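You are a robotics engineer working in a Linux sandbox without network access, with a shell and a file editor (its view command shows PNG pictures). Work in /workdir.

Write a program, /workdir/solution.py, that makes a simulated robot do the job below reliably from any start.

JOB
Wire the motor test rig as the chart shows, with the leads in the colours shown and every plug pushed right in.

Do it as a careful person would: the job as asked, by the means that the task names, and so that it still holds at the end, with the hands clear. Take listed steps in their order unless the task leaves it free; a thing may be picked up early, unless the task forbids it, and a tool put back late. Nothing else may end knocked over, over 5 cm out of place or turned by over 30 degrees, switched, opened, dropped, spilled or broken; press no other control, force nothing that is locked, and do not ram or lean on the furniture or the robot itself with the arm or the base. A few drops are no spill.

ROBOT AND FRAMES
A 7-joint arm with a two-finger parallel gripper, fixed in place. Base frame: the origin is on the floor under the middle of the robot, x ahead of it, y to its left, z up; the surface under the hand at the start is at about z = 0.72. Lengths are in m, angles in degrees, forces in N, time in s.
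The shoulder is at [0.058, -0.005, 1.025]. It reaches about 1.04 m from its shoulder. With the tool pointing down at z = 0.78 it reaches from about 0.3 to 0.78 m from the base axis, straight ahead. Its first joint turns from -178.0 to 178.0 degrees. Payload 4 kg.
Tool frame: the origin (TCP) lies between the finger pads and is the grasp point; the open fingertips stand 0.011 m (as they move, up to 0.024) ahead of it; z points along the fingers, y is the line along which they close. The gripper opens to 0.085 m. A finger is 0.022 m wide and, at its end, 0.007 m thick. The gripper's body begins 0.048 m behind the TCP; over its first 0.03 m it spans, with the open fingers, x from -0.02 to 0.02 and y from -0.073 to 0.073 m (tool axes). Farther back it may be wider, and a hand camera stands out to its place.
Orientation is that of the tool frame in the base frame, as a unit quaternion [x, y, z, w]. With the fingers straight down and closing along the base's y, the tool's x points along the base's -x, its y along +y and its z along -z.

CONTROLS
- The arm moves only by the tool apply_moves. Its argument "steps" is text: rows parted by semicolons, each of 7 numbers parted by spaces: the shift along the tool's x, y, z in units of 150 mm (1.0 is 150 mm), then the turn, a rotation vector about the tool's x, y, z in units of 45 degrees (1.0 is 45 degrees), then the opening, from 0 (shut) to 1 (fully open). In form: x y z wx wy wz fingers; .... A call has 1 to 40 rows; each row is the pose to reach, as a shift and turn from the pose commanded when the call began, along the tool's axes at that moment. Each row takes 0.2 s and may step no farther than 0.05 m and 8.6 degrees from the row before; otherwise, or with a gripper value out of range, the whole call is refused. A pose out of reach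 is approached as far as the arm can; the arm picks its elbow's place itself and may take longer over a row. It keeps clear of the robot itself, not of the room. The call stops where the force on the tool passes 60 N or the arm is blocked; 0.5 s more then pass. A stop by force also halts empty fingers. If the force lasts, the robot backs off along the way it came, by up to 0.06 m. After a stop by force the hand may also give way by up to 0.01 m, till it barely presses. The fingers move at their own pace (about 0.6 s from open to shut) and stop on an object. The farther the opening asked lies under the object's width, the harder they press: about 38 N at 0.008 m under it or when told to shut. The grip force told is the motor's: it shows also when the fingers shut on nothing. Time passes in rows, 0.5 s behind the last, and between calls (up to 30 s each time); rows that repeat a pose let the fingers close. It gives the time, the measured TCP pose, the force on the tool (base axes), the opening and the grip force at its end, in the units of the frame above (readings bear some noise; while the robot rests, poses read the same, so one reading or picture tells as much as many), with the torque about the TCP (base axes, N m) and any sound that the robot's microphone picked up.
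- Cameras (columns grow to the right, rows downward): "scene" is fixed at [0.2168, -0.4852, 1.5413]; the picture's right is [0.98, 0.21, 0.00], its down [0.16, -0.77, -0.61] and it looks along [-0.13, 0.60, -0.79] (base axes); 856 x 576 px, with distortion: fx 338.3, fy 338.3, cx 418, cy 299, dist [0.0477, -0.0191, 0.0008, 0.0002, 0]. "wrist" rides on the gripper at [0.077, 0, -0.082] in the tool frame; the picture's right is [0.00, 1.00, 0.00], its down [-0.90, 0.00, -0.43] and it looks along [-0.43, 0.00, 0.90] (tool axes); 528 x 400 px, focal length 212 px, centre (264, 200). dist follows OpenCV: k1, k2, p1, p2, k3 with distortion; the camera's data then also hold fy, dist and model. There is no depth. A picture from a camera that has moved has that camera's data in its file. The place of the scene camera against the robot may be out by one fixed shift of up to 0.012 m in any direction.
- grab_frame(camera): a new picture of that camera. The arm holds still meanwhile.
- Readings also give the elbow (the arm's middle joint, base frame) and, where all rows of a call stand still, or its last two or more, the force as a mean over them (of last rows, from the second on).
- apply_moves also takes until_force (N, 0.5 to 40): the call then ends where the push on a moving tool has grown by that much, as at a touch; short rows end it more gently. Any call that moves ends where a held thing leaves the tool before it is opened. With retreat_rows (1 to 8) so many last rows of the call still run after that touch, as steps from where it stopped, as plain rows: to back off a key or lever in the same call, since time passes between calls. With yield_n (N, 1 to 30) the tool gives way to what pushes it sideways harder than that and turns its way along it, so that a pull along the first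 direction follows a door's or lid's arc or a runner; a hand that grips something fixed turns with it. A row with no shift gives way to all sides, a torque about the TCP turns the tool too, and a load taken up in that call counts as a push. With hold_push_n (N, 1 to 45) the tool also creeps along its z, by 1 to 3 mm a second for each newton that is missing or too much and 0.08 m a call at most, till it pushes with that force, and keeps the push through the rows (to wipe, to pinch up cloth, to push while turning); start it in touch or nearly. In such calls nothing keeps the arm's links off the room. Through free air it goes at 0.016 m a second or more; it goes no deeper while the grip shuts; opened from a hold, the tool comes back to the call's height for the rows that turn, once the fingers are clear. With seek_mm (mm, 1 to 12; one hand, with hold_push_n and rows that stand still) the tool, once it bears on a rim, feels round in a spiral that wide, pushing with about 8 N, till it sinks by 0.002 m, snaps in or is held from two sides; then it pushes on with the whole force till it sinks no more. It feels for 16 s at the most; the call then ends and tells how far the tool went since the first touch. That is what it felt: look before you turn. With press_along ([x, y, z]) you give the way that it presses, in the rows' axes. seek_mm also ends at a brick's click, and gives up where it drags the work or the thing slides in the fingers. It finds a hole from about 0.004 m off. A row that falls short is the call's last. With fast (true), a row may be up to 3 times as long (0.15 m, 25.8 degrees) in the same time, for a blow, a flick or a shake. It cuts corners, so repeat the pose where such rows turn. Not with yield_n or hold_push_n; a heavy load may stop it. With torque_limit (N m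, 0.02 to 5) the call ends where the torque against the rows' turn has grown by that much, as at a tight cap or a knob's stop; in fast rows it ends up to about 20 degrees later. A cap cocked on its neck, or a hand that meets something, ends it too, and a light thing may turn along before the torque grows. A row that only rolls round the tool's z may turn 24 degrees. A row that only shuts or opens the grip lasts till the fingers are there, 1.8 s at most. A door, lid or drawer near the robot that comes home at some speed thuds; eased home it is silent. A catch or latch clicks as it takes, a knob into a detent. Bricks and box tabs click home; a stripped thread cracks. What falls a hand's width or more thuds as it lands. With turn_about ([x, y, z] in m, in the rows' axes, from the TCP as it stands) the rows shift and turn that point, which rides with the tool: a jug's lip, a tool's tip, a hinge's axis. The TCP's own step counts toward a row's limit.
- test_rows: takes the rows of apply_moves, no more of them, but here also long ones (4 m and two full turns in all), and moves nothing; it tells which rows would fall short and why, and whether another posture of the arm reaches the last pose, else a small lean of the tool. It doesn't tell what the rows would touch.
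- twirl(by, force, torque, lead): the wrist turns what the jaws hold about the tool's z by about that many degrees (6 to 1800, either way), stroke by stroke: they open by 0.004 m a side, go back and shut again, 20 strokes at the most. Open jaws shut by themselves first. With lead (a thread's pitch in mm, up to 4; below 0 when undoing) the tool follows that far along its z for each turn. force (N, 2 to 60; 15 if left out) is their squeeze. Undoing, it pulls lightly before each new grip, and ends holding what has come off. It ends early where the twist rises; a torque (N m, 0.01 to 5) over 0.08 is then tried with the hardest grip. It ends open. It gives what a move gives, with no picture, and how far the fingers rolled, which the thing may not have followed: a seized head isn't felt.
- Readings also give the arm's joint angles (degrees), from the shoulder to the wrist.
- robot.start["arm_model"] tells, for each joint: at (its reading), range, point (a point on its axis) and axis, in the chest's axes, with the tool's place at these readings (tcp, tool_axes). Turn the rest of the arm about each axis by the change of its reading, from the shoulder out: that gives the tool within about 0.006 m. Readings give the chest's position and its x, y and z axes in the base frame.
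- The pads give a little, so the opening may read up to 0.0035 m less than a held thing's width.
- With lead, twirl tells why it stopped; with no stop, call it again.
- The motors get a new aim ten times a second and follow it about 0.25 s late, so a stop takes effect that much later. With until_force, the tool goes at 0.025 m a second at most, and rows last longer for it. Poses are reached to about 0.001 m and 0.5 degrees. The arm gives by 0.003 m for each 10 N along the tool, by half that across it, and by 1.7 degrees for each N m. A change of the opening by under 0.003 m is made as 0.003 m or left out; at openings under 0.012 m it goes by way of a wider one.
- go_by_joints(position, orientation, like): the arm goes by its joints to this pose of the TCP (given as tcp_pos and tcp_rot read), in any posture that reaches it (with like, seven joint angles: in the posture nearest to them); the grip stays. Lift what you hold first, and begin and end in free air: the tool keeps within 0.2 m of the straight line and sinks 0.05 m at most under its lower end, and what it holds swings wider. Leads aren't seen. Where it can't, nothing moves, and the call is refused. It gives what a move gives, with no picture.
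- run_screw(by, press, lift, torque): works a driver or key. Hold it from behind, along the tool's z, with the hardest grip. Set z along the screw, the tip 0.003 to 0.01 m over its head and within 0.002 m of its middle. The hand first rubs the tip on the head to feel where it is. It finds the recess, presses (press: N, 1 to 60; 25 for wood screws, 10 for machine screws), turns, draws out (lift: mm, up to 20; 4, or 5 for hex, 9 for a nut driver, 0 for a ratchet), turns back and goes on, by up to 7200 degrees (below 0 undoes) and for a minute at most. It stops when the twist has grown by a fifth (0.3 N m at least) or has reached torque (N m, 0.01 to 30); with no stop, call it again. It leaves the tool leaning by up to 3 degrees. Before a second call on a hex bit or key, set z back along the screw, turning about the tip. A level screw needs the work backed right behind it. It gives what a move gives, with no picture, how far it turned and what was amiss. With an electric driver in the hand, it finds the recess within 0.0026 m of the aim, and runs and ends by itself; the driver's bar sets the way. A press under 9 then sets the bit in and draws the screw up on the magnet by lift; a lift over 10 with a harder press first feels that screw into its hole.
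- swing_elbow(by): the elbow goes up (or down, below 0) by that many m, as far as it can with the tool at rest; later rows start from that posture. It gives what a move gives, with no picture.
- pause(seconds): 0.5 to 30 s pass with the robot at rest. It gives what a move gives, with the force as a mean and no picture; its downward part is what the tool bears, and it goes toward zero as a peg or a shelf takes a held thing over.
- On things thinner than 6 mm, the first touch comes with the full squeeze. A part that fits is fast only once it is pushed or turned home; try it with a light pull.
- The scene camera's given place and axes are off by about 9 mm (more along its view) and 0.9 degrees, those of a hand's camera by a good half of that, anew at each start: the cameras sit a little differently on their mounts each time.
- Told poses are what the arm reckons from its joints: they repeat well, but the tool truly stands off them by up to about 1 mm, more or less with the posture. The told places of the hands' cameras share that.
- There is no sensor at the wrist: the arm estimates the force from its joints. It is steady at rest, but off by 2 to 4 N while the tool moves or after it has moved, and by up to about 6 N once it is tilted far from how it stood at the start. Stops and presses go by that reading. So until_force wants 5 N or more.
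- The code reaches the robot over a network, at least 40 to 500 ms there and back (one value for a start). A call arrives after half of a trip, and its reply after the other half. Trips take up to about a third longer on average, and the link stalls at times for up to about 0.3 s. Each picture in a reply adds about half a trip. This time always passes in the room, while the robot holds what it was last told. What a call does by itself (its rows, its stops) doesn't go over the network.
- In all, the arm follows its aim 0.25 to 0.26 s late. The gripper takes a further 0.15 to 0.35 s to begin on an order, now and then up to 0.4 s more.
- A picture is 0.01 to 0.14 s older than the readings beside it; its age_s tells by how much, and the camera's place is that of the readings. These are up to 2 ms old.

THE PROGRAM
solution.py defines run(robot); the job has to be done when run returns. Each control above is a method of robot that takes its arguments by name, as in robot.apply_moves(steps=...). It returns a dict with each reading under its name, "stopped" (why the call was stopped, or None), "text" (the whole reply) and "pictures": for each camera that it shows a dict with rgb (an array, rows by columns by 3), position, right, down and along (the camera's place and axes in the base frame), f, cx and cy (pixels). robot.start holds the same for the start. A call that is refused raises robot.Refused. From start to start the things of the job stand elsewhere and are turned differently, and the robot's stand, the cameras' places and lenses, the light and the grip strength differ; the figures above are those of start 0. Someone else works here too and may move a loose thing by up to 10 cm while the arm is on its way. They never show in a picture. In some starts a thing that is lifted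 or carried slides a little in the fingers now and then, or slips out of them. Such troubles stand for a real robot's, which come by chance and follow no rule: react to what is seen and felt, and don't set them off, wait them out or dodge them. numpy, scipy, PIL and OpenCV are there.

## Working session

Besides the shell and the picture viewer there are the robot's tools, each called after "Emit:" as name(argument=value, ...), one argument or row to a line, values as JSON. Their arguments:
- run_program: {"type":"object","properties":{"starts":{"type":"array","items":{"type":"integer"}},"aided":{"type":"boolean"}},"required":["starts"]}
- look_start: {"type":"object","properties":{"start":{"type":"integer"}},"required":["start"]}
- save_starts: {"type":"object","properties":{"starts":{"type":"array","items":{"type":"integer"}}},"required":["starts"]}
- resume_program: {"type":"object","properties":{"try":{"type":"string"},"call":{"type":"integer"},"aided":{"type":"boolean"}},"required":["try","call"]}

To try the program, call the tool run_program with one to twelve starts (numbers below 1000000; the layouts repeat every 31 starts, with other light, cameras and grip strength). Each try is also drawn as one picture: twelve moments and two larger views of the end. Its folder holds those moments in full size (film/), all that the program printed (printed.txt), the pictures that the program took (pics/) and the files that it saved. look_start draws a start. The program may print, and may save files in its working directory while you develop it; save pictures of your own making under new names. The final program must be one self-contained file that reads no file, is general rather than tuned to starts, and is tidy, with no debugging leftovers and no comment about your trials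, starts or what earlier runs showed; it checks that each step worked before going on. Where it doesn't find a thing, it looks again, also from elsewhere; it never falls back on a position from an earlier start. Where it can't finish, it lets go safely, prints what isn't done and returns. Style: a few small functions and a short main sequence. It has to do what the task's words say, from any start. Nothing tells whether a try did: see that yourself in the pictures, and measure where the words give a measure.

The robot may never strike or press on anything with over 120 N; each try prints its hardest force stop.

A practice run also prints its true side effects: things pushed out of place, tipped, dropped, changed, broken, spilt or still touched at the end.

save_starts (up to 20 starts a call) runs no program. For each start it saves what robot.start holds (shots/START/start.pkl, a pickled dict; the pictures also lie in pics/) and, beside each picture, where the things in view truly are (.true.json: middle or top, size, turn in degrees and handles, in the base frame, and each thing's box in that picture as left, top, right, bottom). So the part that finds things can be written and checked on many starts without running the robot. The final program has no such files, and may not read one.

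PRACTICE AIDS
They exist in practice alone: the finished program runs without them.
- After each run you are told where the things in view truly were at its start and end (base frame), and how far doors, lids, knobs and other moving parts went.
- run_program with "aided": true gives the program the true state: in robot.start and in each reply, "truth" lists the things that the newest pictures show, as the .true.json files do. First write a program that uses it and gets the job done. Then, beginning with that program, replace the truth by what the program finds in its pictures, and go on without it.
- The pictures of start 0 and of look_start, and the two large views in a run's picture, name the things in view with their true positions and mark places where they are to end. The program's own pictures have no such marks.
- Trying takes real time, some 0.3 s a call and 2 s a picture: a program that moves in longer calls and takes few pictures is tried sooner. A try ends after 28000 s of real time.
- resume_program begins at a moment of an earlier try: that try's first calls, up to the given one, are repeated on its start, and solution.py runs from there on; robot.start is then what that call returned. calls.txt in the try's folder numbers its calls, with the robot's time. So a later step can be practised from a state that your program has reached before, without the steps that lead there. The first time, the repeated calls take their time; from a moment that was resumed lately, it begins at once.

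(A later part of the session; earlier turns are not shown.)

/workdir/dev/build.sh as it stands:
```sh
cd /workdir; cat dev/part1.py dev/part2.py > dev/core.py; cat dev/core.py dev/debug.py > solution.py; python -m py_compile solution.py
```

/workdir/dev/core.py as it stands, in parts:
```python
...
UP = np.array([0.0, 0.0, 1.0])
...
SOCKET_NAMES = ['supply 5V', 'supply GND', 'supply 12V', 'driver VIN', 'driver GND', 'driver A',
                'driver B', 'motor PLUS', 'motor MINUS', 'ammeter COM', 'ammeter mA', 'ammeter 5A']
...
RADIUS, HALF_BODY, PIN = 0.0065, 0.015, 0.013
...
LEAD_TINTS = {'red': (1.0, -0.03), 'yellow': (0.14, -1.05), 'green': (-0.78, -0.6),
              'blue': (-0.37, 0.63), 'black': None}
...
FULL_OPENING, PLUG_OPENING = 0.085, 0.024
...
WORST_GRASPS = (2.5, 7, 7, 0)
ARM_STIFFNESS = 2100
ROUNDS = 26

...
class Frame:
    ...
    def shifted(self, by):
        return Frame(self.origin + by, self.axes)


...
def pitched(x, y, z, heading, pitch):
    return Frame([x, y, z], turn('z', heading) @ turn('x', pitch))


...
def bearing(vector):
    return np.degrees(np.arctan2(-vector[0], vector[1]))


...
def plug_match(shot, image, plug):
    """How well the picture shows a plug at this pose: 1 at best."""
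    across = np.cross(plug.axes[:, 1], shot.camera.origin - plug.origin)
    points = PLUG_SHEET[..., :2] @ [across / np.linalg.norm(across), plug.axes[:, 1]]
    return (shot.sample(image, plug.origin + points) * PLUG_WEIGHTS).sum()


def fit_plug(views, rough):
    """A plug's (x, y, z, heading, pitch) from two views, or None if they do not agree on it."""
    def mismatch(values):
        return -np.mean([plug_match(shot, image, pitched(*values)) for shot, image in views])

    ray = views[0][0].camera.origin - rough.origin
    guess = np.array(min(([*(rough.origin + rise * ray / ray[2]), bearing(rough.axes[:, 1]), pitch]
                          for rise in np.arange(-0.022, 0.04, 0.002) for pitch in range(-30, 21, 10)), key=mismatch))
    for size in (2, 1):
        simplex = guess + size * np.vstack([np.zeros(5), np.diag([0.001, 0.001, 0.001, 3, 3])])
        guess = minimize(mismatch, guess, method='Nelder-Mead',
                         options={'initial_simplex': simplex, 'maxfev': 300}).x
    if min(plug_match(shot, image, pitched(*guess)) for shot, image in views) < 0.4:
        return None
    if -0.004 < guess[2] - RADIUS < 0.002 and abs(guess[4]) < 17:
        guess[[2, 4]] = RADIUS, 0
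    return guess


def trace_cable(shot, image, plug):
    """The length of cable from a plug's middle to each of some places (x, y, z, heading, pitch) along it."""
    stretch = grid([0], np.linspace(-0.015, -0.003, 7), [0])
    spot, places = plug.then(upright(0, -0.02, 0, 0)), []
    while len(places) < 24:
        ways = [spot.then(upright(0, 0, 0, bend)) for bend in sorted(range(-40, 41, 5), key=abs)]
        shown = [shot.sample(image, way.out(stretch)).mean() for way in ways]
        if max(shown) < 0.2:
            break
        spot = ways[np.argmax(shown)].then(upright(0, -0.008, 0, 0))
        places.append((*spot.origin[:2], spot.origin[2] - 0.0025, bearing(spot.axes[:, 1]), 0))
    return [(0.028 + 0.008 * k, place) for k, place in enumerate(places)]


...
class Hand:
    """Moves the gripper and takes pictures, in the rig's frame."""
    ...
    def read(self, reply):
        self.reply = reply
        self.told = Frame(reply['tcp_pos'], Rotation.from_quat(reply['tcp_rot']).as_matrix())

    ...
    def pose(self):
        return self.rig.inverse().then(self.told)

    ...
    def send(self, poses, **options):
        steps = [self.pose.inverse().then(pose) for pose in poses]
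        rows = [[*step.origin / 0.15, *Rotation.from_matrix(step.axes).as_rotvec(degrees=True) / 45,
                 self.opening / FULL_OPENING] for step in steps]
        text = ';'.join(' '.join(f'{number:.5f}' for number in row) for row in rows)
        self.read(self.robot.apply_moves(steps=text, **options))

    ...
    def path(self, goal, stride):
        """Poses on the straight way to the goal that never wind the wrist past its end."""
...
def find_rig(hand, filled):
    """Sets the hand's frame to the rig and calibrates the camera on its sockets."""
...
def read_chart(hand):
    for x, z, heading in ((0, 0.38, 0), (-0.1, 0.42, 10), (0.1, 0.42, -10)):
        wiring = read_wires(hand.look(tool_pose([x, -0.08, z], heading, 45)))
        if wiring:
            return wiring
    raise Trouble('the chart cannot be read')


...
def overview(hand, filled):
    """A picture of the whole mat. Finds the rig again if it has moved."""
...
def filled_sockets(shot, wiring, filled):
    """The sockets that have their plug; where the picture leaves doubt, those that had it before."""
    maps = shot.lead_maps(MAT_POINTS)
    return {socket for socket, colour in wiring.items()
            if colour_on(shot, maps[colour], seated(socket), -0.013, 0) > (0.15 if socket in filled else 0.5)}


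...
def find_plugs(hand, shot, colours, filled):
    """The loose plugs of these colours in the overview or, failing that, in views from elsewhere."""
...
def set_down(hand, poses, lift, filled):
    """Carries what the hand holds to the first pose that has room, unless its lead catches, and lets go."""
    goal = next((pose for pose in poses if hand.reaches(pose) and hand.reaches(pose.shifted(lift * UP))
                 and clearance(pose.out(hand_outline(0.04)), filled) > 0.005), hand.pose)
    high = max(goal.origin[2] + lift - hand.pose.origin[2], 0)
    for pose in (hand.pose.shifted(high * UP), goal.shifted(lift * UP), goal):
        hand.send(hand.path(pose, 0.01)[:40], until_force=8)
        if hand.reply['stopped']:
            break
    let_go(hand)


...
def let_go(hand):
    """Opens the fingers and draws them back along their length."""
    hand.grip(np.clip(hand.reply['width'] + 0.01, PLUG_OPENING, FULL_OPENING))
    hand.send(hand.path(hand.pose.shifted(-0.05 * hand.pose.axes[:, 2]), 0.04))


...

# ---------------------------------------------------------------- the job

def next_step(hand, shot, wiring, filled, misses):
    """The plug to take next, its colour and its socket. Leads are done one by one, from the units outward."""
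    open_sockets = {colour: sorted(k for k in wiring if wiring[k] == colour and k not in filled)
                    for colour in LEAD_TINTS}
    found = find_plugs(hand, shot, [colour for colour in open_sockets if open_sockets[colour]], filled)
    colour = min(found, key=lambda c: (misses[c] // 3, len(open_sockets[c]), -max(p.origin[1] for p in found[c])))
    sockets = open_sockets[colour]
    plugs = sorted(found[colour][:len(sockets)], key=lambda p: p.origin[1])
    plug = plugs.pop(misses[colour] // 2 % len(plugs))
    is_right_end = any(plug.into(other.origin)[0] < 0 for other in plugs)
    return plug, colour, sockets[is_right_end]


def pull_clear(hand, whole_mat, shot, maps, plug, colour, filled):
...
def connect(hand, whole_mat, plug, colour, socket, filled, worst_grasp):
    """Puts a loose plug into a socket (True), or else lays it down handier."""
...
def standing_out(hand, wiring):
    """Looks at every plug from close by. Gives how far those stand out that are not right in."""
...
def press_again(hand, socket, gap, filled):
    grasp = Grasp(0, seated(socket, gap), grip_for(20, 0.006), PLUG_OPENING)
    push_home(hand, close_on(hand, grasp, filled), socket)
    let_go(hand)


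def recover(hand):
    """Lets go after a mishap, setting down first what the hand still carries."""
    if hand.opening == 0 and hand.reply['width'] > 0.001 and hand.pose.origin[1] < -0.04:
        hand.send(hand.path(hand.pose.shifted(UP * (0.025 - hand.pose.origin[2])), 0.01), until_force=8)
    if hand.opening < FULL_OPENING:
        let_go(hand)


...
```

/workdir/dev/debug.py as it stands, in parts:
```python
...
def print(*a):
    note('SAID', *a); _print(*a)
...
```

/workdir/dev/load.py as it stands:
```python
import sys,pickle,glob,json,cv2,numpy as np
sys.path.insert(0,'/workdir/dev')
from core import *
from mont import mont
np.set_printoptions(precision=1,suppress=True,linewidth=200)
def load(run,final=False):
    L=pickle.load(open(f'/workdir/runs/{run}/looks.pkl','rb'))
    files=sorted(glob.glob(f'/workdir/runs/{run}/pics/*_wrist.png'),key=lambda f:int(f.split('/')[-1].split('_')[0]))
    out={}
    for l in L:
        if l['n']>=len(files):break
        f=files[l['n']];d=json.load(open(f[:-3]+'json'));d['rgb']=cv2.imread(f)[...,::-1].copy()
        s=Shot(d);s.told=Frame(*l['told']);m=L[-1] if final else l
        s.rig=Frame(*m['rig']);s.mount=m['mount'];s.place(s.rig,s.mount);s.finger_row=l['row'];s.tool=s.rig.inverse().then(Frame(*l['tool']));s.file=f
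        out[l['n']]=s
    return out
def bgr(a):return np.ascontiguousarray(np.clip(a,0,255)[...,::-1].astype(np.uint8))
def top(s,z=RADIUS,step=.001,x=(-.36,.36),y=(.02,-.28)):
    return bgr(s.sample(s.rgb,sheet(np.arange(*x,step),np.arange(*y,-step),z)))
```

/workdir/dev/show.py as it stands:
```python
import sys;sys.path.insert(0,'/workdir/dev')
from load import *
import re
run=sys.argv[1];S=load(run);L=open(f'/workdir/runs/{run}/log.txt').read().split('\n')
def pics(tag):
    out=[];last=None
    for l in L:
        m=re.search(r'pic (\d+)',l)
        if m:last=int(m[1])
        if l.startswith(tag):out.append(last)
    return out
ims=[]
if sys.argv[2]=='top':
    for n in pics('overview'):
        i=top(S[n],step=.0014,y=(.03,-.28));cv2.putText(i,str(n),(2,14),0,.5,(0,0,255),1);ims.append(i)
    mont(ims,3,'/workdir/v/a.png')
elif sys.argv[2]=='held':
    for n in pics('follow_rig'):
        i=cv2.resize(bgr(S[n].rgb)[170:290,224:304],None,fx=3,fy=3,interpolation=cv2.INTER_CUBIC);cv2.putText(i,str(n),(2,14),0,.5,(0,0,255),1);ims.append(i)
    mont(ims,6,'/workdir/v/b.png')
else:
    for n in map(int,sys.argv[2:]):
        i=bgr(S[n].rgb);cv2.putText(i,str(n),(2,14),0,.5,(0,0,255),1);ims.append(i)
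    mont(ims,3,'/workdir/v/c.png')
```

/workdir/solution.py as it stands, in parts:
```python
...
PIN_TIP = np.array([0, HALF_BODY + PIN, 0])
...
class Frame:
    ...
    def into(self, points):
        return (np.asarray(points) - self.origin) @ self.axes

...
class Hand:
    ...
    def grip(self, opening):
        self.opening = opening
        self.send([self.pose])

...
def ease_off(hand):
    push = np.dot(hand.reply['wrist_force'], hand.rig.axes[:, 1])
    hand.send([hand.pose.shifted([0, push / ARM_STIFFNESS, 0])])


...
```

```bash
cd /workdir && python - <<'EOF'
p=open('dev/part1.py').read()
a=p.index('def fit_plug');b=p.index('def trace_cable')
p=p[:a]+'''def fit_plug(views, rough):
    """A plug's (x, y, z, heading, pitch) from two views, flat on the mat if that fits. None if the views disagree."""
    def mismatch(values):
        return -np.mean([plug_match(shot, image, pitched(*values)) for shot, image in views])

    def refine(values, steps):
        for size in (2, 1):
            simplex = values + size * np.vstack([np.zeros(5), np.diag(steps)])
            values = minimize(mismatch, values, method='Nelder-Mead',
                              options={'initial_simplex': simplex, 'maxfev': 300}).x
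        return values

    ray = views[0][0].camera.origin - rough.origin
    guesses = [[*(rough.origin + rise * ray / ray[2]), bearing(rough.axes[:, 1]), pitch]
               for rise in np.arange(-0.022, 0.04, 0.002) for pitch in range(-30, 21, 10)]
    free = refine(min(guesses, key=mismatch), [0.001, 0.001, 0.001, 3, 3])
    flat = refine([*free[:2], RADIUS, free[3], 0], [0.001, 0.001, 0, 3, 0])
    best = flat if mismatch(flat) < mismatch(free) + 0.04 else free
    return best if min(plug_match(shot, image, pitched(*best)) for shot, image in views) > 0.4 else None


'''+p[b:]
p=p.replace("ROUNDS = 26","ROUNDS = 36")
open('dev/part1.py','w').write(p)
s=open('dev/part2.py').read()
s=s.replace("for pose in poses]\n        rows","for pose in poses[:40]]\n        rows").replace("hand.path(pose, 0.01)[:40]","hand.path(pose, 0.01)")
s=s.replace('''# ---------------------------------------------------------------- the job

def next_step(hand, shot, wiring, filled, misses):
    """The plug to take next, its colour and its socket. Leads are done one by one, from the units outward."""
    open_sockets = {colour: sorted(k for k in wiring if wiring[k] == colour and k not in filled)
                    for colour in LEAD_TINTS}
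    found = find_plugs(hand, shot, [colour for colour in open_sockets if open_sockets[colour]], filled)
    colour = min(found, key=lambda c: (misses[c] // 3, len(open_sockets[c]), -max(p.origin[1] for p in found[c])))
''','''# ---------------------------------------------------------------- the job

class Job:
    """How far the work has come: the chart's wiring, the sockets filled and not yet done, and the failed tries."""

    def __init__(self):
        self.wiring, self.filled, self.not_done, self.misses = None, set(), set(), Counter()


def next_step(hand, job, whole_mat):
    """The plug to take next, its colour and its socket. Leads are done one by one, from the units outward."""
    open_sockets = {colour: sorted(k for k in job.not_done if job.wiring[k] == colour) for colour in LEAD_TINTS}
    found = find_plugs(hand, whole_mat, [colour for colour in open_sockets if open_sockets[colour]], job.filled)
    colour = min(found, key=lambda c: (job.misses[c] // 3, len(open_sockets[c]), -max(p.origin[1] for p in found[c])))
''').replace("plugs.pop(misses[colour]","plugs.pop(job.misses[colour]")
a=s.index('def recover')
s=s[:a]+'''def connect_next(hand, job, whole_mat):
    plug, colour, socket = next_step(hand, job, whole_mat)
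    worst_grasp = WORST_GRASPS[job.misses[colour] % len(WORST_GRASPS)]
    job.misses[colour] += 1
    if connect(hand, whole_mat, plug, colour, socket, job.filled, worst_grasp):
        job.filled.add(socket)
        job.misses[colour] = 0


def advance(hand, job):
    """Looks at the rig and does the next thing that is wanting. False when there is nothing more to do."""
    if not hand.knows_rig:
        find_rig(hand, job.filled)
    job.wiring = job.wiring or read_chart(hand)
    whole_mat = overview(hand, job.filled)
    job.filled = filled_sockets(whole_mat, job.wiring, job.filled)
    job.not_done = set(job.wiring) - job.filled
    if job.not_done:
        connect_next(hand, job, whole_mat)
        return True
    gaps = standing_out(hand, job.wiring)
    job.not_done = set(gaps)
    to_press = [socket for socket in gaps if job.misses[socket] < 3]
    for socket in to_press:
        job.misses[socket] += 1
        press_again(hand, socket, gaps[socket], job.filled)
    return bool(to_press)


def recover(hand):
    """Lets go after a mishap, setting down first what the hand still carries."""
    if hand.opening == 0 and hand.reply['width'] > 0.001 and hand.pose.origin[1] < -0.04:
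        hand.send(hand.path(hand.pose.shifted(UP * (0.025 - hand.pose.origin[2])), 0.01), until_force=8)
    if hand.opening < FULL_OPENING:
        let_go(hand)


def run(robot):
    hand, job = Hand(robot), Job()
    for _ in range(ROUNDS):
        try:
            if not advance(hand, job):
                break
        except (Trouble, robot.Refused) as trouble:
            print(trouble)
            recover(hand)
    hand.send(hand.path(hand.pose.shifted(0.1 * UP), 0.04))
    if not job.wiring:
        print('Not done: no lead is plugged in.')
    for socket in sorted(job.not_done):
        print(f'Not done: the {job.wiring[socket]} plug is not right in at {SOCKET_NAMES[socket]}.')
'''
open('dev/part2.py','w').write(s)
EOF
sh dev/build.sh; python -m pyflakes dev/core.py 2>&1 | head; python dev/show.py 022_start3 top; python dev/show.py 022_start3 8
```

```text
python3.13: No module named pyflakes
```

View /workdir/v/a.png

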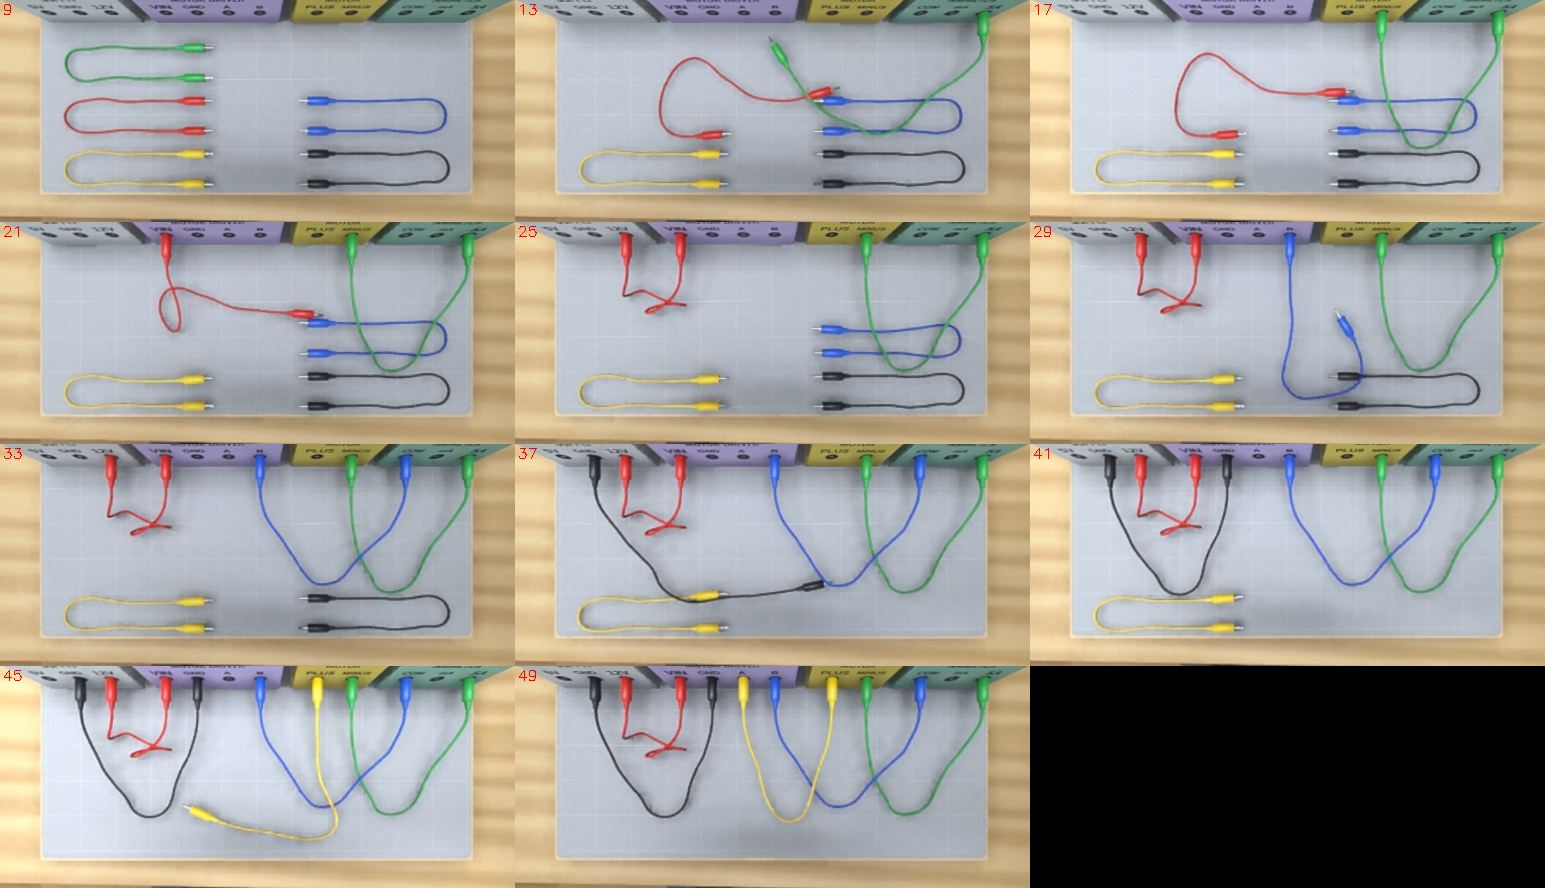

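View /workdir/v/c.png

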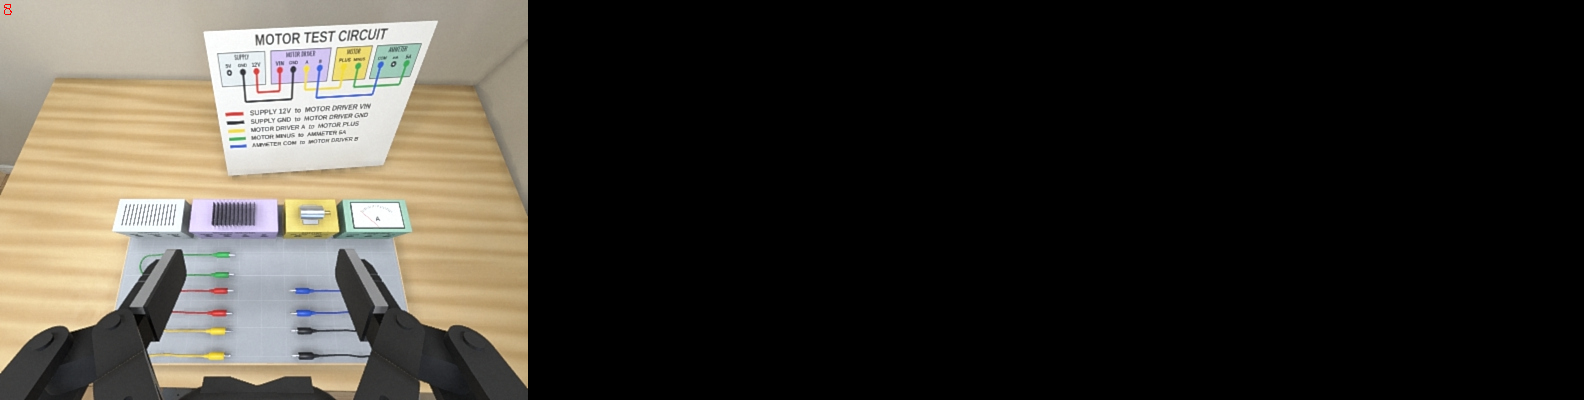

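```bash
cd /workdir && cat > dev/stress1.py <<'EOF'

WORST_GRASPS = (0, 7, 7, 0)
_half = {3, 11, 5, 1, 9}
_push = push_home
def push_home(hand, grip, socket):
    if socket not in _half:
        return _push(hand, grip, socket)
    _half.discard(socket); _G[:] = grip, socket
    hand.send([hand.pose] * 5, hold_push_n=8, seek_mm=6, turn_about=grip.into(PIN_TIP).round(4).tolist(), press_along=hand.pose.axes[1].round(4).tolist())
    ease_off(hand)
    return socket in (3, 11, 5)
EOF
sh dev/build.sh; cat dev/stress1.py >> solution.py
```

```text
(no output)
```

Emit:
run_program(
  starts=[6,7],
  aided=true,
)

```text
start 6: the program ran to its end; ended at 1101 s after 564 calls; force stops 0; side effects: none; picture: runs/023_start6/film.png
truly, at the start (base frame, m): red test lead middle [0.368, 0.487, 0.742]; red plug middle [0.435, 0.391, 0.746], turned 45.0 degrees; red plug middle [0.464, 0.421, 0.746], turned 45.0 degrees; black test lead middle [0.591, 0.16, 0.742]; black plug middle [0.495, 0.227, 0.746], turned 45.0 degrees; black plug middle [0.524, 0.256, 0.746], turned 45.0 degrees; yellow test lead middle [0.316, 0.435, 0.742]; yellow plug middle [0.382, 0.339, 0.746], turned 45.0 degrees; yellow plug middle [0.412, 0.369, 0.746], turned 45.0 degrees; green test lead middle [0.421, 0.54, 0.742]; green plug middle [0.487, 0.444, 0.746], turned 45.0 degrees; green plug middle [0.517, 0.473, 0.746], turned 45.0 degrees; blue test lead middle [0.643, 0.213, 0.742]; blue plug middle [0.547, 0.279, 0.746], turned 45.0 degrees; blue plug middle [0.577, 0.309, 0.746], turned 45.0 degrees
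truly, at the end (base frame, m): red test lead middle [0.404, 0.493, 0.765]; red plug middle [0.464, 0.57, 0.776], turned -44.0 degrees; red plug middle [0.513, 0.52, 0.776], turned 136.0 degrees; black test lead middle [0.412, 0.47, 0.757]; black plug middle [0.435, 0.598, 0.776], turned -44.0 degrees; black plug middle [0.541, 0.492, 0.776], turned -44.0 degrees; yellow test lead middle [0.533, 0.344, 0.762]; yellow plug middle [0.57, 0.463, 0.776], turned -41.0 degrees; yellow plug middle [0.65, 0.384, 0.776], turned 134.0 degrees; green test lead middle [0.656, 0.226, 0.757]; green plug middle [0.786, 0.247, 0.776], turned 136.0 degrees; green plug middle [0.681, 0.353, 0.776], turned 136.0 degrees; blue test lead middle [0.593, 0.296, 0.759]; blue plug middle [0.598, 0.435, 0.776], turned -44.0 degrees; blue plug middle [0.73, 0.304, 0.776], turned -45.0 degrees; test rig board middle [0.543, 0.388, 0.787], turned -45.0 degrees

start 7: the program ran to its end; ended at 1325 s after 655 calls; force stops 0; side effects: none; picture: runs/023_start7/film.png
truly, at the start (base frame, m): red test lead middle [0.368, 0.274, 0.742]; red plug middle [0.436, 0.18, 0.746], turned 46.0 degrees; red plug middle [0.465, 0.21, 0.746], turned 46.0 degrees; black test lead middle [0.596, -0.049, 0.742]; black plug middle [0.499, 0.016, 0.746], turned 46.0 degrees; black plug middle [0.528, 0.046, 0.746], turned 46.0 degrees; yellow test lead middle [0.316, 0.221, 0.742]; yellow plug middle [0.384, 0.127, 0.746], turned 46.0 degrees; yellow plug middle [0.414, 0.157, 0.746], turned 46.0 degrees; green test lead middle [0.419, 0.328, 0.742]; green plug middle [0.487, 0.233, 0.746], turned 46.0 degrees; green plug middle [0.516, 0.263, 0.746], turned 46.0 degrees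; blue test lead middle [0.647, 0.005, 0.742]; blue plug middle [0.55, 0.069, 0.746], turned 46.0 degrees; blue plug middle [0.579, 0.1, 0.746], turned 46.0 degrees; test rig board middle [0.544, 0.177, 0.787], turned -44.0 degrees
truly, at the end (base frame, m): red test lead middle [0.407, 0.288, 0.756]; red plug middle [0.511, 0.309, 0.776], turned 137.0 degrees; red plug middle [0.462, 0.359, 0.776], turned 136.0 degrees; black test lead middle [0.41, 0.259, 0.758]; black plug middle [0.433, 0.387, 0.776], turned -43.0 degrees; black plug middle [0.541, 0.282, 0.776], turned -43.0 degrees; yellow test lead middle [0.537, 0.149, 0.759]; yellow plug middle [0.569, 0.254, 0.776], turned 140.0 degrees; yellow plug middle [0.651, 0.176, 0.776], turned 136.0 degrees; green test lead middle [0.661, 0.019, 0.756]; green plug middle [0.79, 0.042, 0.776], turned 137.0 degrees; green plug middle [0.683, 0.146, 0.776], turned 137.0 degrees; blue test lead middle [0.596, 0.088, 0.758]; blue plug middle [0.599, 0.227, 0.776], turned -42.0 degrees; blue plug middle [0.732, 0.098, 0.776], turned 134.0 degrees; test rig board middle [0.545, 0.178, 0.787], turned -44.0 degrees
the fingers closed on nothing
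```

```bash
cd /workdir && python dev/brief.py 023 | sed 's/ r-\?0 / /; s/ l15 o24//' | cut -c1-260
```

```text
== 023_start6
 |J |([600.7, 441.7, 739.3, -45. ]
p9#28 n0 green 11 [-88 -79 7 -90 0] |PULL |h-90 $0.2 |dz0.4 w2.3
p12#47 n0 green 11 [-139 -83 7 -86 0] |h-86 $0.2 |dz0.4 w12.0 |seek[-1 8.6 -2]
p16#71 n1 green 8 [-2 -50 7 34 0] |PULL |h34 $0.2 |dz0.4 w2.3
p19#90 n1 green 8 [10 -146 7 40 0] |h40 $0.2 |dz0.5 w12.8 |seek[-1 9.8 -0] 13:14.2* 13:14.4
p23#116 n2 red 3 [-82 -156 7 -76 0] |PULL |h99 l15 o19 $0.7 |dz0.2 w2.3
p26#140 n2 red 3 [52 -96 7 -84 0] |h-84 $0.2 |dz0.4 w12.0 |seek[-1 8.9 -0]
p30#164 n3 red 2 [-108 -108 7 -86 0] |PULL |h89 $0.9 |dz0.6 w2.1
p33#183 n3 red 2 [-123 -161 7 -120 0] |h-120 $0.2 |dz0.3 w12.0 |seek[-1 9.4 -1] 13:13.7* 13:13.8
p37#209 n4 blue 6 [84 -153 7 90 0] |PULL |h90 $0.2 |dz0.1 w2.3
p40#228 n4 blue 6 [-32 -147 7 89 0] |h89 $0.2 |dz0.5 w12.0 |seek[-1 8.8 -0] 13:11.8 13:14.1* 16:14.1
p44#254 n5 blue 9 [75 -102 7 34 0] |PULL |h29 $0.2 |dz0.3 w2.3
p47#273 n5 blue 9 [34 -151 7 30 0] |h30 $0.2 |dz0.8 w12.4 |seek[-1 8.4 -1] |comes_out False
p51#298 n6 black 1 [84 -228 7 89 0] |PULL |h89 $0.2 |dz0.3 w2.3
p54#317 n6 black 1 [-26 -179 7 81 0] |h81 $0.2 |dz0.5 w12.0 |seek[-1 8.5 -1] |comes_out False
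p58#343 n7 black 4 [29 -182 7 -47 0] |PULL |h-52 $0.2 |dz0.2 w2.3
p61#362 n7 black 4 [-28 -138 7 -49 0] |h-49 $0.2 |dz0.5 w12.0 |seek[-1 6.1 1] 13:6.7 13:7.4 16:8.5 20:11.0 24:16.4*
p65#390 n8 yellow 7 [-90 -202 6 -80 0][0.75, 0.65] |PULL |h-80 $0.2 |dz0.3 w2.3
p68#409 n8 yellow 7 [-87 -170 7 -80 0] |h-80 $0.2 |dz0.4 w12.0 |seek[-1 9.6 -1] 13:14.1* 13:14.2
p72#435 n9 yellow 5 [-39 -108 7 40 0] |PULL |h45 $0.2 |dz0.4 w2.3
p75#454 n9 yellow 5 [-64 -168 7 68 0] |h68 $0.2 |dz0.5 w12.0 |seek[-1 8.1 -1]
p79#477 n10 2:-1.0 7:-1.0 11:4.5 9:4.5 1:4.0 3:5.0 5:4.5 8:-1.0 6:-0.5 4:-1.0 |PRESS 11 |h-0 l20 o24 $0.0 |dz-0.2 w12.0 |seek[-0 10.3 0] 13:14.9* 13:15.0 |PRESS 9 |h-0 r0 l20 o24 $0.0 |dz0.0 w12.4 |seek[-0 9.3 1] 13:10.9 13:14.7* 16:15.1 |PRESS 1 |h-0 r0 l20 o
p84#551 n10 2:-1.0 7:-1.0 11:-0.5 9:-1.5 1:-1.0 3:-0.5 5:-0.5 8:-1.0 6:-1.0 4:-1.5
== 023_start7
 |J |([600.3, 233.2, 739.2, -44. ]
p9#28 n0 green 11 [-88 -78 7 -89 0] |PULL |h-89 $0.2 |dz0.7 w2.3 |J
p12#48 n0 green 11 [-141 -81 7 -86 0] |h-86 $0.2 |dz0.8 w12.0 |seek[0 7.8 -1] |J
p16#72 n1 green 8 [-7 -92 7 46 0] |PULL |h46 $0.2 |dz0.3 w2.3
p19#91 n1 green 8 [-10 -164 7 75 0] |h75 $0.2 |dz0.4 w12.0 |seek[0 13.0 -0]* 13:14.1
p23#116 n2 red 3 [-86 -152 7 -90 0] |PULL |h-90 $0.2 |dz0.4 w2.3
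p26#135 n2 red 3 [-139 -149 7 -87 0] |h-87 $0.2 |dz0.6 w11.7 |seek[0 12.2 -0]* |J
p30#159 n3 red 2 [-80 -106 7 -100 0] |PULL |h80 $0.2 |dz0.4 w2.1
p33#178 n3 red 2 [-110 -168 7 -113 0] |h-113 $1.1 |dz1.4 w12.0 |seek[0 8.9 -0] 13:10.3 13:14.3* 16:14.5 |J
p37#205 n4 blue 6 [85 -145 7 85 0] |PULL |h85 $1.2 |SAID the fingers closed on nothing
p40#226 n4 blue 6 [86 -142 7 86 0] |h86 $0.8 |dz6.5 w11.7 |seek[7 16.9 4] |level 9 13:22.8 |comes_out True |lay_down h0
p44#266 n4 blue 6 [5 -30 7 5 0] |h5 $0.2 |dz0.6 w12.0 |seek[0 9.5 -0] 13:14.8* 13:14.9
p48#291 n5 blue 9 [83 -106 7 47 0] |PULL |h37 $0.2 |dz0.4 w2.3
p51#310 n5 blue 9 [25 -151 7 40 0] |h40 $0.2 |dz0.7 w12.0 |seek[0 9.3 -0] |comes_out True |lay_down h0
p55#338 n5 blue 9 [178 -80 7 -6 0] |h-6 $0.2 |dz0.5 w12.7 |seek[0 9.2 -1] 13:13.8* 13:15.1
p59#364 n6 yellow 7 [-88 -227 7 -89 0] |PULL |h-89 $0.2 |dz0.9 w2.3 |J
p62#384 n6 yellow 7 [-90 -190 7 -79 0] |h-79 $0.2 |dz0.6 w12.0 |seek[-0 9.6 -1] 13:13.8* 13:14.0 |J
p66#410 n7 yellow 5 [-114 -162 7 90 0] |PULL |h90 $0.2 |dz0.6 w2.3
p69#429 n7 yellow 5 [-63 -155 7 93 -16] |h93 $0.2 |dz-0.3 w11.7 |seek[-0 6.7 -4]
p73#453 n8 black 1 [85 -228 7 90 0] |PULL |h90 $0.2 |dz0.5 w2.3
p76#472 n8 black 1 [7 -158 7 68 0][0.6, 0.62] |h68 $1.3 |dz1.6 w12.0 |seek[0 6.7 -6] |comes_out True |lay_down h0
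p80#500 n8 black 1 [-239 -77 7 23 0] |h23 $0.2 |dz0.6 w12.0 |seek[-0 8.1 0] 13:10.8 13:14.0* 16:14.7 |J |([600.9, 233.9, 739. , -44. ]
p92#551 n9 black 4 [81 -170 7 -71 0][0.5, 0.57] |PULL |h-76 $0.2 |dz0.9 w2.3 |J
p96#574 n9 black 4 [-22 -200 7 -73 0] |h-73 $0.2 |dz0.7 w12.0 |seek[-0 8.4 -1] 13:10.1 13:12.8* 16:14.2
p100#600 n10 2:-1.0 7:-1.0 11:5.5 9:-1.0 1:-2.0 3:0.5 5:8.5 8:-0.5 6:-1.0 4:-2.0 |PRESS 11 |h-0 l20 o24 $0.0 |dz-1.4 w12.0 |seek[1 8.6 1] 13:10.5 13:13.6* 16:14.4 |PRESS 5 |h-0 r0 l20 o24 $0.0 |dz0.4 w12.0 |seek[-0 9.2 2] |level 3 13:10.4 13:11.7 16:13.0 20:14
p105#642 n10 2:-1.5 7:-1.5 11:-1.5 9:-2.0 1:-2.5 3:0.0 5:-0.5 8:-1.0 6:-1.5 4:-2.5
```

```bash
cd /workdir && awk '/#226 /,/#266 /' runs/023_start7/log.txt | sed 's/ q \[[^]]*\]//; s/ apply//; s/  */ /g' | cut -c1-110 | grep -v pause; python dev/show.py 023_start7 38 41 43 44 84 92
```

```text
 #226 pic 40 
overview [2, 3, 8, 11]
next_step blue 6
 #227 t427.3 [ 85.3 -223.1 150.4] h0.1 l15.7 r0 F [-0.2 -1.1 0.4] w85.3 
 #229 pic 41 
 #230 t430.8 [ 84.9 -316. 141.6] h0.2 l30.4 r0 F [ 1. -0.3 -0.6] w85.3 
 #232 pic 42 
fit_plug [ 86 -142 7 86 0] [0.84, 0.85]
plan_grasp h86 r0 l15 o24 $0.8
 #233 t437.1 [ 94.4 -142.3 135.9] h86.1 l15.2 r-0 F [ 0.8 -1. 1.1] w23.7 
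 #234 t438.5 [ 94.9 -142.3 44.2] h86.2 l15.0 r0 F [ 0.2 -2.3 0.2] w23.7 
 #235 t440.4 [ 95.2 -140.7 38.5] h86.0 l14.9 r0 F [ 0.4 -0.3 0.9] w23.7 {'until_force': 12} stopped in row 4: 
 #236 t441.9 [ 94.6 -142.1 35.4] h85.6 l15.0 r0 F [-0.2 -1. 1.3] w54.3 
 #237 t443.1 [ 94.4 -142.4 51.2] h86.0 l14.9 r0 F [-0.7 -1.1 1.2] w54.3 
 #238 t444.7 [ 94.4 -142.4 51.2] h86.4 l14.9 r0 F [-1.2 -1. 0.4] w23.7 
 #239 t445.7 [ 94.8 -143. 44.6] h85.9 l14.8 r-0 F [-0. -1.3 0.9] w23.7 
 #240 t447.8 [ 95.6 -141. 33.6] h86.1 l14.7 r0 F [2.3 0.2 4.2] w23.9 {'until_force': 12} stopped in row 4: the
 #241 t449.5 [ 93.8 -142.8 32.5] h86.0 l15.3 r-0 F [ 0.4 -2.8 7.5] w54.9 
 #242 t450.5 [ 94.3 -142.7 48.8] h85.9 l14.8 r0 F [-0.2 -0.3 0.3] w54.1 
 #243 t451.9 [ 94.4 -142.4 48.9] h85.9 l14.8 r0 F [-0.1 -0.5 0.3] w23.9 
 #244 t452.9 [ 94.6 -142.4 44.9] h85.9 l14.8 r0 F [-0. -0.6 0.8] w23.9 
 #245 t454.8 [ 95.9 -139.5 32.7] h86.0 l15.0 r0 F [ 0.3 -0.6 0.8] w23.9 {'until_force': 12} stopped in row 4: 
 #246 t456.2 [ 96. -139.8 33. ] h86.0 l14.9 r0 F [-0.6 -1.3 1.6] w11.7 
close_on dz6.5 w11.7
 #247 t458.2 [ 96. -140. 99.2] h86.0 l15.0 r0 F [-0.4 -1.3 -0.4] w11.7 
 #248 t461.3 [ 3.9 -120.9 118.2] h-0.2 l15.2 r-0 F [ 0.7 -0.3 0.3] w11.7 
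 #250 pic 43 
follow_rig [0.4 0.4]
 #251 t465.1 [ 3.5 -49. 93.7] h-0.0 l14.9 r0 F [ 1. -0.8 -0.2] w11.7 
 #252 t467.3 [ 2.6 -44.9 63.9] h-0.0 l14.9 r0 F [ 0.6 -0.1 0.1] w11.7 
 #253 t478.6 [ 10.3 -21.4 67.8] h0.3 l15.0 r0 F [ 0.4 -0.4 -0.4] w0.0 {'hold_push_n': 10, 'seek_mm': 6} stoppe
pushed seek [ 7.1 16.9 4.3]
 #254 t480.2 [ 12. -25.6 64.2] h-0.2 l24.1 r0 F [ 2.5 -0.6 4.3] w0.0 
level 9
 #255 t484.6 [ 14.2 -19.2 60. ] h-0.7 l23.2 r-0 F [ 4.2 -12.9 0.6] w0.0 {'hold_push_n': 13} 
pushed 13 [11.4 22.8 -2. ]
 #256 t485.8 [ 13. -19.3 60.3] h-0.3 l23.5 r0 F [ 4.6 -2.7 -1.7] w0.0 
 #257 t493.9 [ 10.6 -52.8 61.1] h-0.0 l23.7 r-0 F [ 0.5 -1.1 -0.8] w0.0 {'until_force': 7} 
comes_out True
 #258 t495.6 [ 10.7 -52.7 83.2] h-0.0 l23.7 r-0 F [ 1.1 -0.2 -1. ] w0.0 {'until_force': 8} 
 #259 t497.9 [ 20.5 -90.2 83.4] h0.0 l15.3 r0 F [1.1 0.4 0.3] w0.0 {'until_force': 8} 
 #260 t500.8 [ 18.8 -90.5 32.3] h-0.0 l14.7 r0 F [ 0.8 -1.2 0. ] w0.0 {'until_force': 8} 
 #261 t502.4 [ 18.9 -90.5 32.6] h-0.0 l14.7 r0 F [ 0.8 -1.1 0.3] w23.9 
 #262 t503.7 [ 18.9 -104.1 80.8] h0.0 l14.6 r0 F [ 0.2 -0.5 -0.1] w23.9 
lay_down h0
 #263 t504.9 [ 19.9 -102.7 110. ] h-0.0 l14.8 r-0 F [-0. -0.6 -2. ] w23.9 
 #264 t506.8 [ -1.2 -190.6 260.5] h-0.0 l14.9 r0 F [-0.1 -0.8 -1. ] w85.3 
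 #266 pic 44 
```

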